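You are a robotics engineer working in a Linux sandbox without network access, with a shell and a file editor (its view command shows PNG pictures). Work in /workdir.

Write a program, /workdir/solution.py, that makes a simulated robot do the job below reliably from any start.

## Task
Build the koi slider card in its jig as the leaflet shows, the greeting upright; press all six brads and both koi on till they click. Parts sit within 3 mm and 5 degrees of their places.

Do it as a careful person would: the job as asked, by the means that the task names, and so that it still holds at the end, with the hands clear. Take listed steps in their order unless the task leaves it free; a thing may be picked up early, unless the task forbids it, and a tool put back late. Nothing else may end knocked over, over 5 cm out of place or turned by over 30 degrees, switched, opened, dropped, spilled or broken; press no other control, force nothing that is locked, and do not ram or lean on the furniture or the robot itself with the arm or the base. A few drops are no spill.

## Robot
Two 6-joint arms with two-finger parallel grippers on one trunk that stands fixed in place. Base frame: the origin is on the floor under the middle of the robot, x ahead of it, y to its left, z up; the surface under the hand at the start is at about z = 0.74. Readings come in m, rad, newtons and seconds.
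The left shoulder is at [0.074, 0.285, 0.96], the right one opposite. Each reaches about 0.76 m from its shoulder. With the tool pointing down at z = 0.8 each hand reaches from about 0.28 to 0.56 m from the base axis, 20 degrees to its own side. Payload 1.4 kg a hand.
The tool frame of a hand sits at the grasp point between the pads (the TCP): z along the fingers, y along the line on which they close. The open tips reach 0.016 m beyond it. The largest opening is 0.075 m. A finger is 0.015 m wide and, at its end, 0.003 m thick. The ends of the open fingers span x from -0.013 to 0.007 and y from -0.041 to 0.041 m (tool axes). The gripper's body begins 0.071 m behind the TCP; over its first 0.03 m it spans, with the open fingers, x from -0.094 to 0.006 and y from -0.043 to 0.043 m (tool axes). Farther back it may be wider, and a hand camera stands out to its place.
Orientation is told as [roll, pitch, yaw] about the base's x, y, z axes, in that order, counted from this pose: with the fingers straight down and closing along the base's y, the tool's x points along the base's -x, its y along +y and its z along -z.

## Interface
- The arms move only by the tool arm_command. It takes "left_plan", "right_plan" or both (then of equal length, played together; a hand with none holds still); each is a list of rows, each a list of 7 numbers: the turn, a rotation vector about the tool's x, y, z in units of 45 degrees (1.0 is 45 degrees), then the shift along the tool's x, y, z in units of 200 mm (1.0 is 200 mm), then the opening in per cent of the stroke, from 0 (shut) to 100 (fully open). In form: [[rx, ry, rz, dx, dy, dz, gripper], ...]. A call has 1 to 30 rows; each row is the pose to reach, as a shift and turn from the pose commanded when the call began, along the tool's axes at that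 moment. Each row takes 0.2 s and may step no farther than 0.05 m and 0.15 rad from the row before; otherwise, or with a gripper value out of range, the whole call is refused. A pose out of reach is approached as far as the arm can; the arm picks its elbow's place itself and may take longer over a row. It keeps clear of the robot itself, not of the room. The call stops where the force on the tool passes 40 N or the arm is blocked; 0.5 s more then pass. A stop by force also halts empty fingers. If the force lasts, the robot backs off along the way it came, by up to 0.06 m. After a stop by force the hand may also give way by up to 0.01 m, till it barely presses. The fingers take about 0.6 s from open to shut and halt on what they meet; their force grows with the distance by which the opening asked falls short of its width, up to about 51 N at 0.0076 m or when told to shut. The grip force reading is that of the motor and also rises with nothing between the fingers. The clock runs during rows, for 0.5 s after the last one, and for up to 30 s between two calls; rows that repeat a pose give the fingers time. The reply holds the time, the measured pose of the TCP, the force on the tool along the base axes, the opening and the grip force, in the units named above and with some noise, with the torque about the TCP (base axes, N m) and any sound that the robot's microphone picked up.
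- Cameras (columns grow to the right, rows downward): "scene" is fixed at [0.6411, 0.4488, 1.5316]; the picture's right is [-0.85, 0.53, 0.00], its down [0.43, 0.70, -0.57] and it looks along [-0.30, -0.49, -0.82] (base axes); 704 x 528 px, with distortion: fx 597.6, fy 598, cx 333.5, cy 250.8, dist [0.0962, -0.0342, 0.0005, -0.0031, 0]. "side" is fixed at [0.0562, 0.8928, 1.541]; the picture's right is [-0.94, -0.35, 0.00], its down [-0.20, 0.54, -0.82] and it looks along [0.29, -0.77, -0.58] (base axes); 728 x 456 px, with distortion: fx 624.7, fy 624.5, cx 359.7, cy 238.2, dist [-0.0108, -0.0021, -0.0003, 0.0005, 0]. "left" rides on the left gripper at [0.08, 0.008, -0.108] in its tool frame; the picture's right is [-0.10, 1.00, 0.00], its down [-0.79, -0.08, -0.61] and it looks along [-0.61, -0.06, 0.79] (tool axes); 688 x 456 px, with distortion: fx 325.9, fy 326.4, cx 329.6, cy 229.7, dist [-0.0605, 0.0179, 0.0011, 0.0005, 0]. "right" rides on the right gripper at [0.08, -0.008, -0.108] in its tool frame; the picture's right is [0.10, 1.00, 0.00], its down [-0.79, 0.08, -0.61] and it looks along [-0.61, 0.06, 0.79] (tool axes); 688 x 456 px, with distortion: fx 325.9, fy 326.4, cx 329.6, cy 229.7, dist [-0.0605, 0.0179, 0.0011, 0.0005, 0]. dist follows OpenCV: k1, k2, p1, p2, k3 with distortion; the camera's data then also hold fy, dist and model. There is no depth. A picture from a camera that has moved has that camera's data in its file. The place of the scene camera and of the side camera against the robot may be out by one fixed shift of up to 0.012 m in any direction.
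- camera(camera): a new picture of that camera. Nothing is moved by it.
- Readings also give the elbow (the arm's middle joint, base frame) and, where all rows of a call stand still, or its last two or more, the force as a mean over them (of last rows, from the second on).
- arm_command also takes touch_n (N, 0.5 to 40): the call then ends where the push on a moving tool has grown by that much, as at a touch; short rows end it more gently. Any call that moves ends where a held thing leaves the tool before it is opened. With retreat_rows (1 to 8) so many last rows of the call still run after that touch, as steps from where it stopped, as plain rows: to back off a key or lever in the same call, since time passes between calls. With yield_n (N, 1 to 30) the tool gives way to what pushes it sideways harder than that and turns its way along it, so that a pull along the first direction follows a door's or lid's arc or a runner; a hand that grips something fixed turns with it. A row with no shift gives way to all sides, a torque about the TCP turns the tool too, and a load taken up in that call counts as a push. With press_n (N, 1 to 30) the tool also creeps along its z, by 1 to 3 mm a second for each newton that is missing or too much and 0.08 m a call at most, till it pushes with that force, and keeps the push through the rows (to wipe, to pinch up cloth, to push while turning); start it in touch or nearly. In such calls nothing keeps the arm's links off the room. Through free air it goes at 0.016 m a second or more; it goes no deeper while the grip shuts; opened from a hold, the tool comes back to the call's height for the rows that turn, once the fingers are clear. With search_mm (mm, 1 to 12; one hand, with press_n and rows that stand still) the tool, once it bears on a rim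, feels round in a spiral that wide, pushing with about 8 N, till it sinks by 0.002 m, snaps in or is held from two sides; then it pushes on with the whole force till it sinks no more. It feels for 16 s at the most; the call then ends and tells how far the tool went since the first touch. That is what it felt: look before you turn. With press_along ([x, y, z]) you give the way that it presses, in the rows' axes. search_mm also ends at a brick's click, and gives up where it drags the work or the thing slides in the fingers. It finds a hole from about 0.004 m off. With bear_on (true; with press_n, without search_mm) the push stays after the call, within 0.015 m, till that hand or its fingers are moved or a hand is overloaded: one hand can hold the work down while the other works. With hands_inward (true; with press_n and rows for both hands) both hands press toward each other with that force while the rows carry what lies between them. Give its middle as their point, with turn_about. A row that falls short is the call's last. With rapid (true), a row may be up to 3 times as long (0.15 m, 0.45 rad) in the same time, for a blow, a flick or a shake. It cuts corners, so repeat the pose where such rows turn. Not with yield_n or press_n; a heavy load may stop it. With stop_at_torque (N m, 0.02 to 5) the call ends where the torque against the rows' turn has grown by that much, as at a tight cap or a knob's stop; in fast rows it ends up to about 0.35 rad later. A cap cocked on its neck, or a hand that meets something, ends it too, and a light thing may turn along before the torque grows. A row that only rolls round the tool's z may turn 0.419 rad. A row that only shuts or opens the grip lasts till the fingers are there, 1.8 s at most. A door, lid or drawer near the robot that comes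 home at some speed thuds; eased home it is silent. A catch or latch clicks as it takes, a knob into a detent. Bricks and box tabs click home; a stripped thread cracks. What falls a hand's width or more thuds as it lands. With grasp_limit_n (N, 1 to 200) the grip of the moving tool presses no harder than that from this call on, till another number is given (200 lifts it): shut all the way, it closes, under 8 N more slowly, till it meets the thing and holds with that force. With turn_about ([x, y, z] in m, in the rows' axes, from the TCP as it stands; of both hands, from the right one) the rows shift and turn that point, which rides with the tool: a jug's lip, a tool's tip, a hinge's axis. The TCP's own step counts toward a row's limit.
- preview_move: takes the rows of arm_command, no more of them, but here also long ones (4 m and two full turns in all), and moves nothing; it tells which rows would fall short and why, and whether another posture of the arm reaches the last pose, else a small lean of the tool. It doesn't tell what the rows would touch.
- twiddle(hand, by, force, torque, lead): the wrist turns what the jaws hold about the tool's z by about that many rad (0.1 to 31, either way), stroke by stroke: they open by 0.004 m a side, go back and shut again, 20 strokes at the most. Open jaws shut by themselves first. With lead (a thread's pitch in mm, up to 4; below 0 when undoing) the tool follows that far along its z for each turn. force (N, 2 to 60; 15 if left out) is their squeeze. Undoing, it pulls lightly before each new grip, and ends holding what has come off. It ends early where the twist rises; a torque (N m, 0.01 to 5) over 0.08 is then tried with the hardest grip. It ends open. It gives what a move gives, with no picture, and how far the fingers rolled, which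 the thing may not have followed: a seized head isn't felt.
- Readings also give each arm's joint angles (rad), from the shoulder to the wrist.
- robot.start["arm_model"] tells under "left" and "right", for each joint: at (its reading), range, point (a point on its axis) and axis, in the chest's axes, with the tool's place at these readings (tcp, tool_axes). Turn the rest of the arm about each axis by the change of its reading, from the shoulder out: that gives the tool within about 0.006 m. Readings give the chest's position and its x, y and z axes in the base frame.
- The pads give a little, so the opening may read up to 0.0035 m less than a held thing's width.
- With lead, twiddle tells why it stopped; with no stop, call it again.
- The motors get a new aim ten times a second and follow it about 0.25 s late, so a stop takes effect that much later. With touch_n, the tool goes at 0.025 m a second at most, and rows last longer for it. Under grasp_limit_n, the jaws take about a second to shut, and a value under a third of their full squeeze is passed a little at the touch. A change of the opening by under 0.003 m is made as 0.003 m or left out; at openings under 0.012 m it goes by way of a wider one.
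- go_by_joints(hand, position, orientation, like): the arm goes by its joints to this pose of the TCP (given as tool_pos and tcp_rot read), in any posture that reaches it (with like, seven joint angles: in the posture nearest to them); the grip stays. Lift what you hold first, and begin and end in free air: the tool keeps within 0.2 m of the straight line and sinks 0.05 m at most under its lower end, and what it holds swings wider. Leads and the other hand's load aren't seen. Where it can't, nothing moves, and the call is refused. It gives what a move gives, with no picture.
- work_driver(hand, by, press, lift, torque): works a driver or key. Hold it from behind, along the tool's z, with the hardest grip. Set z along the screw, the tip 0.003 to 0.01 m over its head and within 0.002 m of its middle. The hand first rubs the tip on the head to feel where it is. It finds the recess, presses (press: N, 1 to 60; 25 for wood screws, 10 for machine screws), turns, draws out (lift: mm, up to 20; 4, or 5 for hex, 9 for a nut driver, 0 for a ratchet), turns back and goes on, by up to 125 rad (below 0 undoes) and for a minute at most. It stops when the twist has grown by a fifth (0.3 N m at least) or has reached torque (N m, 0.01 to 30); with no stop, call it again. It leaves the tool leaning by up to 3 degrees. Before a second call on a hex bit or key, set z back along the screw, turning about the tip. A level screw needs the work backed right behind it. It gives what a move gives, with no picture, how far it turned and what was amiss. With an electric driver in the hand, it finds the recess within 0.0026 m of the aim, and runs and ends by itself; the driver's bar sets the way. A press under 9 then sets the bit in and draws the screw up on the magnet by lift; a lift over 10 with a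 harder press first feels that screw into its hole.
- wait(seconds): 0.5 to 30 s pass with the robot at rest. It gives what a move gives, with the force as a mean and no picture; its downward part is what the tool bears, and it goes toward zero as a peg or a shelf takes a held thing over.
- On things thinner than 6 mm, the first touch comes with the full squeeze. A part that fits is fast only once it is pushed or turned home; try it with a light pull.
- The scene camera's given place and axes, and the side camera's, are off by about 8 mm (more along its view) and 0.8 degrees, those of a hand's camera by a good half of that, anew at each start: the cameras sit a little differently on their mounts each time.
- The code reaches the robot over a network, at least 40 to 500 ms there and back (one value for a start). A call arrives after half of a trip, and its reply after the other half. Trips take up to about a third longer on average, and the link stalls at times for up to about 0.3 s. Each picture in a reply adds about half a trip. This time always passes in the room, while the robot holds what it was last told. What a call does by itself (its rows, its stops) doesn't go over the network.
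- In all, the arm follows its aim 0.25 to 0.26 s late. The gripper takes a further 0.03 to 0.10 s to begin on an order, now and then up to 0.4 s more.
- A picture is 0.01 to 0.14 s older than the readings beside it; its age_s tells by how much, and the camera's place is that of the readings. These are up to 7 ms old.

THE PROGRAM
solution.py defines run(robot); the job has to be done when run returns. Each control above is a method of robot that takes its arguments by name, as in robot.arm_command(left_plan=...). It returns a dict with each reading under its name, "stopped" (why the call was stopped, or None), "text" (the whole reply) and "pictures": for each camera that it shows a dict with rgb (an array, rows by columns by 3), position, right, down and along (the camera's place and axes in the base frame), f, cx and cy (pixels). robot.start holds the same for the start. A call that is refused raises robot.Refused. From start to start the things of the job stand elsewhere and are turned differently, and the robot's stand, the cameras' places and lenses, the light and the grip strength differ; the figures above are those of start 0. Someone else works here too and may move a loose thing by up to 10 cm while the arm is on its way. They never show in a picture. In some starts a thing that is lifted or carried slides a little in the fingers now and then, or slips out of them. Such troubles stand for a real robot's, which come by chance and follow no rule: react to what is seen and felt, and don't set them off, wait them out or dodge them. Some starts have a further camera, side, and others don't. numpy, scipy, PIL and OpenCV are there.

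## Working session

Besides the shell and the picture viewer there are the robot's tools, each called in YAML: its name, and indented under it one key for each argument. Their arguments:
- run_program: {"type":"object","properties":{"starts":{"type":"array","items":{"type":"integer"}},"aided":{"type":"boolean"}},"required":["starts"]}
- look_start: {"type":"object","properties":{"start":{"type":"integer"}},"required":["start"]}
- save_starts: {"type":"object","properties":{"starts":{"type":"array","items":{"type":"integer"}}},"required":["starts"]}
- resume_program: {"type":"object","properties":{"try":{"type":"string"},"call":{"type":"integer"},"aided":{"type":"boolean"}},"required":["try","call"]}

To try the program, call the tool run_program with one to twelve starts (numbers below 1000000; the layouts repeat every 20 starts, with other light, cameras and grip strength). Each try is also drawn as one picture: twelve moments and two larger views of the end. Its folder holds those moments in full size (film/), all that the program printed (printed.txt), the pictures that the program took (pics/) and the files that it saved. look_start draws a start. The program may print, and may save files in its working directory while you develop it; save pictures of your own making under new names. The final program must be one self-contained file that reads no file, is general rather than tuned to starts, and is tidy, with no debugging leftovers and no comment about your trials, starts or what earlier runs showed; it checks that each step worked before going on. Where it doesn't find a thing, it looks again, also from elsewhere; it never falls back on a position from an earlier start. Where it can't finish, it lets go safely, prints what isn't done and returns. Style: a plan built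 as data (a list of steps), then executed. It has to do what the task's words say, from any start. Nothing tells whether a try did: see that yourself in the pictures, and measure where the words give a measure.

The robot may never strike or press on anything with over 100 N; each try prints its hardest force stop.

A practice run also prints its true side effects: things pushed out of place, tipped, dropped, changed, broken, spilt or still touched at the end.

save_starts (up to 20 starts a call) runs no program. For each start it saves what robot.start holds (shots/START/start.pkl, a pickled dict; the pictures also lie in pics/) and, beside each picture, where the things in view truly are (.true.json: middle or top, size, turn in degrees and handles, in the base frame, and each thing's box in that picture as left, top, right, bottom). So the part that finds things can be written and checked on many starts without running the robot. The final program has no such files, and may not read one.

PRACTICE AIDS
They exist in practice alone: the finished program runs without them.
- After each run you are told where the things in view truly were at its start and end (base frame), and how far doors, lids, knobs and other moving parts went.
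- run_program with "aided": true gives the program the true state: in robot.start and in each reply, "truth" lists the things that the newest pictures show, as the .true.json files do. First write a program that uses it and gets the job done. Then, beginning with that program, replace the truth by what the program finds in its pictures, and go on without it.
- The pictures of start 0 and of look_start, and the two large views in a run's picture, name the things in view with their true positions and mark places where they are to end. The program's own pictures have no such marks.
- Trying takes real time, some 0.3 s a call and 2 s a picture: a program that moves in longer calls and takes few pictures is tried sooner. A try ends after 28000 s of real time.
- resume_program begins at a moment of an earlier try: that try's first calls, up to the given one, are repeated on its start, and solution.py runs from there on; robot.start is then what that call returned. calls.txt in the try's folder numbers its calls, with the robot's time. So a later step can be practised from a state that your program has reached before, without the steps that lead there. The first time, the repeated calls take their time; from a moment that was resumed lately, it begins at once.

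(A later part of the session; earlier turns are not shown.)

```bash
cd /workdir/tmp; cat plantest.py; ls ../runs; ls ../shots | head -30 | tr '\n' ' '; for d in $(ls ../runs | grep -E "^0(2[5-9]|31)"); do echo "$d: $(grep -m6 'known brad' ../runs/$d/log.txt | sed 's/.*known brad //; s/\] 0.*/]/; s/ 0 0 0\]/]/' | tr '\n' ' ')"; done
```

```text
import sys,pickle,json,glob,time,os
from core import *
import core
OFFS={0:(0,0),1:(0,150),2:(-100,0),3:(100,0),4:(50,50),5:(0,50),6:(100,150),7:(0,50),8:(50,50),9:(50,200),10:(50,150),11:(50,0),12:(0,100),13:(0,200),14:(-50,0),15:(-50,0),16:(50,100),17:(0,200),18:(-50,0),19:(0,150)}
def truth(k):
    T={}
    for f in glob.glob(f'../shots/{k}/pics/*.true.json'):
        for t in json.load(open(f))['things']: T[(t['name'],tuple(t['centre']))]=t
    return list(T.values())
def make(k):
    class R: pass
    r=R(); r.start=pickle.load(open(f'../shots/{k}/start.pkl','rb')); S=Job(r)
    c=np.array([487+OFFS[k][0],-55+OFFS[k][1],749.])
    for a in S.arms: a.stand=frame(-c)
    def add(n,x,y,z): S.loose.append(Thing(n,SHAPES[n],frame((x,y,z))))
    if os.path.exists(f'found_{k}.pkl'):
        S.loose=[Thing(n,SHAPES[n],p) for n,p in pickle.load(open(f'found_{k}.pkl','rb'))]; return S
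    for x in (-24,24,72): add('strip',x,-245,10)
    for n,x in (('banner',-160),('teal band',-90),('mint band',-15),('blue band',60)): add(n,x,245,10)
    for y in (-190,-290): add('koi',-90,y,8); add('lily pad',-160,y,10)
    for t in truth(k):
        for n in ('slider','brad'):
            if n in t['name']: p=np.array(t['centre'])*1000-c; add(n,p[0],p[1],0 if p[2]>2 else -9)
    return S
def ang(T):
    R=(T@DOWN)[:3,:3]; return 'l%.0f r%.0f'%(np.degrees(np.arctan2(-T[2,0],-T[2,2])),np.degrees(np.arcsin(T[2,1])))
def desc(m):
    a,b=m.part.pose@m.hold,m.seat@m.hold; q,_=m.arm.postures([a,b],0)
    return '%s%s%s c%.1f y%.0f %s%s e%.0f/%.0f'%(m.part.kind[:4],m.arm.side[0].upper(),'' if m.final else '>(%.0f,%.0f t%.0f)'%(*m.seat[:2,3],np.degrees(tilt(m.seat))),m.cost,m.hold[1,3],ang(a),'' if ang(a)==ang(b) else '/'+ang(b),*np.degrees(q[:,2]))
if __name__=='__main__':
  for k in eval(sys.argv[1]):
    S=make(k); out=[]; t=time.time()
    for st in PLAN:
      for _ in range(5):
        parts=[p for p in S.loose if p.kind==st.kind]
        if not parts: break
        m=next_move(S,parts,frame(st.seat))
        if m is None: out.append(st.kind+' NONE '+str(parts[0].pose[:3,3].round())); p=parts[0]
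        else: out.append(desc(m)); p=m.part; S.working=m.arm
        if m is None or m.final: S.loose.remove(p); p.pose=frame(st.seat); S.built.append(p); break
        p.pose=m.seat
        if p.kind=='brad':
            if tilt(p.pose)<0.6: p.pose=frame((*m.seat[:2,3],0))
            elif 1.4<tilt(p.pose)<2:
                z=p.pose[:3,2]; R=turn(np.array([-z[1],z[0],0])/norm(z[:2])*np.pi/2); p.pose=p.pose.copy(); p.pose[:3,:3]=R; p.pose[2,3]=7
    print(k,'%.0fs'%(time.time()-t),' | '.join(out),flush=True)
002_start0
003_start14
004_start14
005_start2
006_start2
007_start2
008_start0
008_start2
008_start3
008_start8
009_start0
009_start6
010_start6
010_start9
011_start6
011_start9
012_start0
013_start0
014_start0
015_start0
016_start0
017_start0
018_start0
019_start0
020_start0
020_start2
021_start2
022_start2
023_start2
024_start2
025_start2
026_start2
027_start14
027_start15
027_start18
027_start3
027_start6
027_start9
028_start0
028_start11
028_start14
029_start0
029_start1
029_start11
029_start2
029_start4
029_start5
029_start7
029_start9
030_start11
031_start100
031_start102
031_start108
031_start110
031_start112
031_start113
031_start114
031_start115
031_start116
031_start117
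031_start118
031_start119
032_start110
033_start110
034_start103
034_start110
0 1 10 11 12 13 14 15 16 17 18 19 2 3 4 5 6 7 8 9 025_start2: 
026_start2: 
027_start14: [-126.6 123.2 0] 61  [-233 61.1 -9] 62 TRUE-est [1 -3.1 -0.2] y17 t180 [-208.2 -5.9 0] 62 TRUE-est [0.2 -0.1 -0.2] y-74 t0 [-140.1 -146.1 0] 59  [-107 -123.8 0] 59 TRUE-est [0 -0.2 -0.2] y6 t0 [-209.2 -244.4 0] 61  
027_start15: [-131.6 119.9 0] 61 TRUE-est [0.6 -0.9 -0.2] y4 t0 [-137.1 41.4 0] 62 TRUE-est [0.1 -0.4 -0.2] y149 t0 [-206.2 153.6 0] 61  [-161.3 -59.4 0] 63  [-204.2 -29.8 0] 62  [-228 10.5 -9] 43 TRUE-est [2 -1.5 1.8] y91 t90 
027_start18: [-152.8 111.1 0] 61  [10.3 -116.3 0] 63  [-159 -15.1 0] 62 TRUE-est [0 0.1 -0.3] y76 t0 [-202.7 279.6 0] 62 TRUE-est [0.7 -0.6 -0.2] y127 t0 [-209.3 103.5 0] 62  
027_start3: [-190.2 71.2 0] 54  [98.3 110.1 0] 61 TRUE-est [-0.3 -0.1 -0.2] y8 t0 [-223.9 -32.4 -9] 62  [-208.4 43.2 0] 62 TRUE-est [0.4 -0.2 -0.2] y-100 t0 [-221 -105.1 -9] 59 TRUE-est [0 0.1 -0.2] y24 t0 
027_start6: [72.5 122.2 0] 61 TRUE-est [-0.5 -0.2 -0.2] y-29 t0 [-128.3 45.4 0] 42  [-223.3 281.7 -9] 63 TRUE-est [1.3 -0.7 -0.3] y147 t0 [-143.3 -119 0] 62  [-227.8 -96.9 -9] 62 TRUE-est [0.8 -2.1 -0.2] y1 t180 
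027_start9: [-158.9 31.4 0] 42 TRUE-est [0.9 -1.4 -0.3] y165 t0 [-218.6 125.6 -9] 59 TRUE-est [-0.4 -4.6 3.8] y120 t43 [-56.8 -136.6 0] 62  [-221.1 47.1 -9] 62  [100 -135.6 0] 61  [-207.1 -215.9 0] 63 TRUE-est [0.1 -0.1 -0.2] y-134 t0 
028_start0: [111.4 94.3 -9] [-219.3 1.1 -9] [-174.2 -82.1 0] [-43 -120.1 0] [-219.5 -369.7 -9] [-97 -119 0] 
028_start11: [-173.1 85.9 0] [-208 115.2 0] [83.1 118.7 0] [-120.3 -113 0] [-6.4 -356.3 0] [-168.4 -143.1 0] 
028_start14: [-126.1 122.2 0] [-232.9 57.9 2.5 180 0 0] [-208 -6 0] [-140 -146.1 0] [-107.2 -124 0] [-208.2 -243.2 0] 
029_start0: [111.5 94.4 -9] [-219.3 1.1 -9] [-174.2 -82.1 0] [-42.9 -120.1 0] [-219.5 -369.7 -9] [-97 -119.1 0] 
029_start1: [-33.9 -122 0] [-199.2 238.3 0] [92.1 86 0] [-106.1 -77.9 0] [95.8 -95.9 0] [-156 -381.1 2.5 180 0 0] 
029_start11: [-173.1 85.9 0] [-208.1 115 0] [83.1 118.7 0] [-120.3 -113.1 0] [-6.4 -356.4 0] [-168.4 -143.1 0] 
029_start2: [-166.3 -46.2 0] [-218.5 25 -9] [-140 -337.4 0] [-205.2 -241.4 0] [-161.5 -249.3 0] [-173.5 -338.6 0] 
029_start4: [-144.2 0.1 0] [114 -84.2 -9] [-196.3 335.6 0] [73.6 129.2 0] [-61.9 -136 0] [-113.7 -356.1 0] 
029_start5: [-136.2 86.1 0] [34.2 124.9 0] [118.2 -121 2.5 180 0 0] [-191.1 -74.9 0] [-221.7 -205.3 -9] [-100.9 -101.8 0] 
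029_start7: [12.2 -122 0] [-219.5 370.8 -9] [-227.8 160.9 2.5 180 0 0] [-175.4 -146.2 0] [-221.9 -18.5 -9] [-160.2 -246.4 0] 
029_start9: [-158.2 30.1 0] [-216.2 122.4 -4.5 40.1 0 -60] [-221.1 47 -9] [-56.9 -137 0] [-207.1 -216.2 0] [99.5 -135.6 0] 
031_start100: [-43 -120.1 0] [111.6 94.4 -9] [-219.3 1.3 -9] [-174.4 -82 0] [-219.9 -369.9 -9] [-97.2 -119 0] 
031_start102: [-166.3 -46 0] [-218.4 24.7 -9] [-140.4 -337.3 0] [-205.3 -241.3 0] [-161.5 -249.5 0] [-173.6 -338.7 0] 
031_start108: [-165.1 14 0] [-37 -123 0] [-197.2 222.4 0] [96.7 -23.8 0] [-206.1 -98.9 0] [-218.3 -139.9 -9] 
031_start110: [-209.3 205.5 0] [120.7 -89.2 -9] [-95.9 -80.6 0] [-224.9 -81.8 -9] [-137.3 -143.8 0] [-111.9 -343.9 0] 
031_start112: [-218 -3.6 -9] [-210.7 29.1 -2 90 0 -90] [-192.1 -59.9 0] [-205.1 -107.9 0] [-221 -214.5 -9] [-132.5 -349.5 0] 
031_start113: [113.5 184.3 -9] [-191.2 -44.1 0] [-220.8 -107.9 -9] [-176.3 -110 0] [-129.2 -230.2 0] [-204.3 -288.7 0] 
031_start114: [-126.1 121.9 0] [-232.8 57.9 2.5 180 0 0] [-207.8 -6 0] [-140.2 -146 0] [-107.2 -123.9 0] [-208.1 -243.1 0] 
031_start115: [-131.2 119.2 0] [-137.1 41 0] [-206.3 154.6 0] [-161.5 -59.1 0] [-226.1 9.4 2.5 180 0 0] [-204.4 -29.8 0] 
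031_start116: [-103.1 133.3 0] [-155.1 -37 0] [-221.7 -96.2 -9] [-108.8 -139.9 0] [-108.8 -105 0] [62.2 -125.8 0] 
031_start117: [-193.2 30.1 0] [-222.5 300.5 -9] [-224.8 147.4 -9] [113.2 -11 -9] [-207.2 -325 0] [-201.6 -375.2 -9] 
031_start118: [-152.6 110.3 0] [10.3 -116 0] [-202.4 279.4 0] [-209.3 104.4 0] [-217.3 157.9 -2 90 0 -170] [-159.2 -15 0] 
031_start119: [92.9 -46.8 0] [-203.5 146.4 0] [70.4 130 0] [-231.9 -3.6 2.5 180 0 0] [-144 -150 0] [-174.7 -330.6 0] 
```

```bash
cd /workdir/src; wc -l *.py; cat a_geo.py b_shapes.py
```

```text
   61 a_geo.py
  173 b_shapes.py
    6 build.py
  283 c_view.py
  294 d_arm.py
  299 e_scene.py
  196 f_plan.py
  322 g_job.py
    6 resume.py
    6 sub.py
 1646 total
"""Builds the koi slider card in its jig.

Lengths are in mm. The board's frame has its origin on the board under the middle of the card,
x away from the robot, y to its left and z up. Poses are 4 x 4 matrices.
"""
import itertools
from contextlib import suppress
from dataclasses import dataclass, field

import cv2
import numpy as np
from scipy.spatial.transform import Rotation


# ---------------------------------------------------------------- frames

def turn(vector):
    vector = np.asarray(vector, float)
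    return Rotation.from_rotvec(vector.reshape(-1, 3)).as_matrix().reshape(vector.shape + (3,))


def frame(place=(0, 0, 0), vector=(0, 0, 0)):
    pose = np.eye(4)
    pose[:3, :3], pose[:3, 3] = turn(vector), place
    return pose


def put(pose, points):
    return np.asarray(points, float) @ pose[:3, :3].T + pose[:3, 3]


def gap(a, b):
    """The shift and turn, along the outer axes, that take the poses a to the poses b."""
    between = b[..., :3, :3] @ np.swapaxes(a[..., :3, :3], -1, -2)
    vector = Rotation.from_matrix(between.reshape(-1, 3, 3)).as_rotvec()
    return np.concatenate([b[..., :3, 3] - a[..., :3, 3], vector.reshape(between.shape[:-1])], -1)


def moved(pose, step):
    """The pose shifted by step[:3] and, if given, turned about its own origin by step[3:]."""
    new = pose.copy()
    new[:3, 3] += step[:3]
    if len(step) == 6:
        new[:3, :3] = turn(step[3:]) @ pose[:3, :3]
    return new


def raised(pose, height):
    return moved(pose, (0, 0, height))


def tilt(pose):
    return np.arccos(np.clip(pose[2, 2], -1, 1))


def spread(*sigmas):
    return np.diag(np.square(np.hstack(sigmas)))


inv, norm = np.linalg.inv, np.linalg.norm


# ---------------------------------------------------------------- shapes
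# A shape is a list of convex solids, each a pair of its corners and its colour.

# The table and what shows through a hole may have any colour.
COLOURS = dict(any=(130, 137, 133), wood=(190, 165, 110), white=(226, 231, 214),
               blue=(68, 110, 179), teal=(59, 177, 175), mint=(150, 215, 172),
               amber=(248, 194, 120), black=(46, 49, 47), green=(76, 148, 65),
               orange=(222, 112, 45), peach=(225, 190, 135), shade=(125, 115, 90),
               brass=(150, 110, 31), gold=(150, 110, 30), finger=(52, 53, 49))
TABLE_HEIGHT = 740
BOARD_X, BOARD_Y, BOARD_THICK = (-210, 100), (-360, 360), 9
CARD_TOP, RAIL_TOP, PIN_TOP = 3, 10, 19
LEAFLET_FOOT, LEAFLET_SLOPE = 132, 0.45
ROWS = dict(far=44, middle=0, near=-44)
LANES = dict(far=22, near=-22)
PIN_Y = dict(left=74, right=-74)
WORD_GAPS = (33, 4, -18.3)       # along the banner's y, in "GO WITH THE FLOW"
RACKS = (((-41, 89), -245), ((-195, 90), 245))


def prism(outline, low, high):
    return np.array([(x, y, z) for z in (low, high) for x, y in outline], float)


def block(xs, ys, low, high):
    return prism(list(itertools.product(xs, ys)), low, high)


def ring(radius, x=0, y=0):
    angle = np.arange(24) * np.pi / 12
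    return np.c_[x + radius * np.cos(angle), y + radius * np.sin(angle)]


def lathe(profile, x=0, y=0):
    return np.vstack([np.c_[ring(radius, x, y), np.full(24, z)] for radius, z in profile])


def punched(solids, top):
    return solids + [(lathe([(2.4, top + 0.01)], 0, y), 'any') for y in PIN_Y.values()]


def band(colour, near, far):
    ends = [(block((-21, 21), (24.5 * s, 89 * s), 0, 3), colour) for s in (-1, 1)]
    return punched(ends + [(block((near, far), (-25, 25), 0, 3), colour)], 3)


def banner():
    halves = [[(0, -83.5), (10 * s, -87), (10 * s, 87), (0, 83.5)] for s in (-1, 1)]
    return punched([(prism(half, 0, 3), 'white') for half in halves], 3)


def koi():
    """Its origin is under the middle of its socket; its head points along -y."""
    body = np.array([(0.8, -22.2), (3.8, -20), (5.6, -17), (6.7, -13), (6.9, -8), (6.3, -3), (5.1, 3), (3.5, 9),
                     (1.2, 18.2), (-1.9, 18.2), (-3.8, 14), (-5.1, 9), (-6, 3), (-5.9, -3), (-5.4, -8),
                     (-4.5, -13), (-3.2, -17), (-1.7, -20)])
    solids = [(prism(body, 9, 9.01), 'orange'), (prism(body * 1.03, 6, 9), 'peach'),
              (lathe([(7.5, 0), (7.5, 5.9)]), 'shade'),
              (prism(ring(1) * (3.1, 3.7) + (1.3, -7.5), 9, 9.02), 'white'),
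              (prism(ring(1) * (2.5, 3.2) + (-1.1, 4.5), 9, 9.02), 'white')]
    for s in (-1, 1):
        tail = [(0, 16), (2.8 * s, 16.3), (7 * s, 22), (8.9 * s, 28.7), (0, 25.3)]
        fin = [(6 * s, -2), (11.8 * s, -0.8), (10.7 * s, -8), (6 * s, -10.5)]
        solids += [(prism(tail, 6, 8.9), 'peach'), (prism(fin, 6, 8.9), 'peach')]
    return solids


def card():
    top = CARD_TOP
    solids = [(block((-69, 69), (-92, 92), 0, top), 'white')]
    for x, colour in zip(ROWS.values(), ('mint', 'teal', 'blue')):
        solids.append((block((x - 12, x + 12), (-88, 88), top, top + 0.01), colour))
    for x in LANES.values():
        solids.append((prism(np.vstack([ring(8, x, 23), ring(8, x, -23)]), top, top + 0.01), 'amber'))
    return solids


def jig():
    """The board with all that is fixed on it."""
    solids = [(block(BOARD_X, BOARD_Y, -BOARD_THICK, 0), 'wood')] + card()
    for s, t in itertools.product((-1, 1), repeat=2):
        solids += [(block((50 * s, 79 * s), (92.5 * t, 101 * t), 0, 7), 'wood'),
                   (block((69.5 * s, 79 * s), (71 * t, 101 * t), 0, 7), 'wood'),
                   (block((14 * s, 30 * s), (34.5 * t, 41 * t), CARD_TOP, 6.9), 'white')]
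    for (xs, y), side in itertools.product(RACKS, (-45, 45)):
        solids.append((block(xs, (y + side - 4, y + side + 4), 0, RAIL_TOP), 'wood'))
    for x, y in itertools.product((-90, -160), (-190, -290)):
        solids.append((lathe([(11, 0), (11, 8)], x, y), 'wood'))
    for x, y in itertools.product(ROWS.values(), PIN_Y.values()):
        for low, high in ((CARD_TOP, 6.9), (6.9, 9.9), (9.9, 12.9)):
            solids.append((lathe([(2, low), (2, high)], x, y), 'brass'))
        solids.append((lathe([(2, 12.9), (2, 16), (0.6, PIN_TOP)], x, y), 'brass'))
    return solids


SHAPES = {
    'strip': punched([(block((-8, 8), (-85, 85), 0, 4), 'black')], 4),
    'mint band': band('mint', -15.3, 21),
    'teal band': band('teal', -15.3, 15.3),
    'blue band': band('blue', -21, 15.3),
    'banner': banner(),
    'lily pad': [(lathe([(16.8, 0), (16.8, 3)]), 'green'), (lathe([(2.5, 3.01)]), 'any')],
    'slider': [(lathe([(13, 0), (13, 3)]), 'white'), (lathe([(5, 3), (5, 6.9)]), 'white'),
               (lathe([(5, 6.9), (5, 13)]), 'white')],
    'brad': [(lathe([(7, 0), (7, 7.8), (6, 9.8), (3.5, 11.1), (1, 11.5)]), 'gold')],
    'koi': koi(),
}

# Cuts through a finger in the tool's frame: z; x of the camera's side and of the flank;
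# y of the outer face and of the flank's inner edge, both counted from the pad.
FINGER = np.array([(16, 5.4, -3.7, 2, 0), (15.06, 7.06, -5.43, 2.52, 0), (0.9, 6.77, -17.72, 5.24, 0),
                   (-11.45, 6.96, -28.85, 7.31, 0.77), (-28.8, 7.25, -42.4, 14.21, 1.4),
                   (-49, 7.22, -66, 22.74, 2), (-66, 9, -93, 28, 2.5)])
BODY = [(block((-94, 8), (-45, 45), -100, -66), 'finger')]
# Points on the camera's line of sight to the fingertips.
SIGHT = np.linspace((80, 0, -108), (24, 0, -24), 20)
# The plate on which both arms stand, in the robot's frame; it overhangs the table.
LEDGE_FRONT = 165
LEDGE = [(block((0, LEDGE_FRONT), (-440, 440), 785, 860), 'finger')]


def fingers(opening):
    cuts = [[(near, 0, z), (near, outer, z), (flank, max(outer, inner), z), (flank, inner, z)]
            for z, near, flank, outer, inner in FINGER]
    return [((np.array(a + b) + (0, opening / 2, 0)) * (1, s, 1), 'finger')
            for a, b in zip(cuts, cuts[1:]) for s in (-1, 1)]


def hand_points(opening):
    """Points all over the fingers, the gripper's body and its camera, in the tool's frame."""
    levels = np.r_[16, 15, 13:-12:-3, -16:-67:-10]
    near, flank, outer = (np.interp(-levels, -FINGER[:, 0], FINGER[:, i]) for i in (1, 2, 3))
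    points = [(x, s * (opening / 2 + y), z) for z, a, b, thick in zip(levels, near, flank, outer)
              for x in np.linspace(a, b, 6) for y in (0, thick) for s in (-1, 1)]
    points += itertools.product(np.linspace(-114, 10, 6), (-45, 0, 45), (-68, -100))
    return np.array(points + list(itertools.product((65, 95), (-30, 0, 30), (-100, -140))), float)


@dataclass(eq=False)
class Thing:
    kind: str
    solids: list
    pose: np.ndarray
    seen: int = 0                                    # how many edge points its last measure rested on
    outlines: list = field(default_factory=list)     # of a brad, since it was last moved

    def corners(self):
        return put(self.pose, np.vstack([corners for corners, _ in self.solids]))


class Relief:
    """How high things stand over each mm of the table, widened by a margin."""
    CORNER = np.array([-450, -600])

    def __init__(self, things, margin=0):
        self.cells = np.full((1200, 800), -BOARD_THICK, np.float32)
        solids = [put(thing.pose, corners) for thing in things for corners, _ in thing.solids]
        for corners in sorted(solids, key=lambda corners: corners[:, 2].max()):
            flat = ((corners[:, :2] - self.CORNER) * 16).astype(np.int32)
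            cv2.fillConvexPoly(self.cells, cv2.convexHull(flat), corners[:, 2].max(), shift=4)
        self.cells = cv2.dilate(self.cells, cv2.getStructuringElement(cv2.MORPH_ELLIPSE, (2 * margin + 1,) * 2))

    def at(self, points):
        index = np.clip(np.rint(points[..., :2] - self.CORNER).astype(int), 0, (799, 1199))
        return self.cells[index[..., 1], index[..., 0]]

    def room(self, poses, points):
        """How far these points clear everything at each pose, the leaning leaflet included."""
        points = np.einsum('nij,kj->nki', poses[:, :3, :3], points) + poses[:, None, :3, 3]
        leaflet = (points[..., 0] - LEAFLET_FOOT) / LEAFLET_SLOPE - BOARD_THICK
        return (points[..., 2] - np.maximum(self.at(points), leaflet)).min(1)
```

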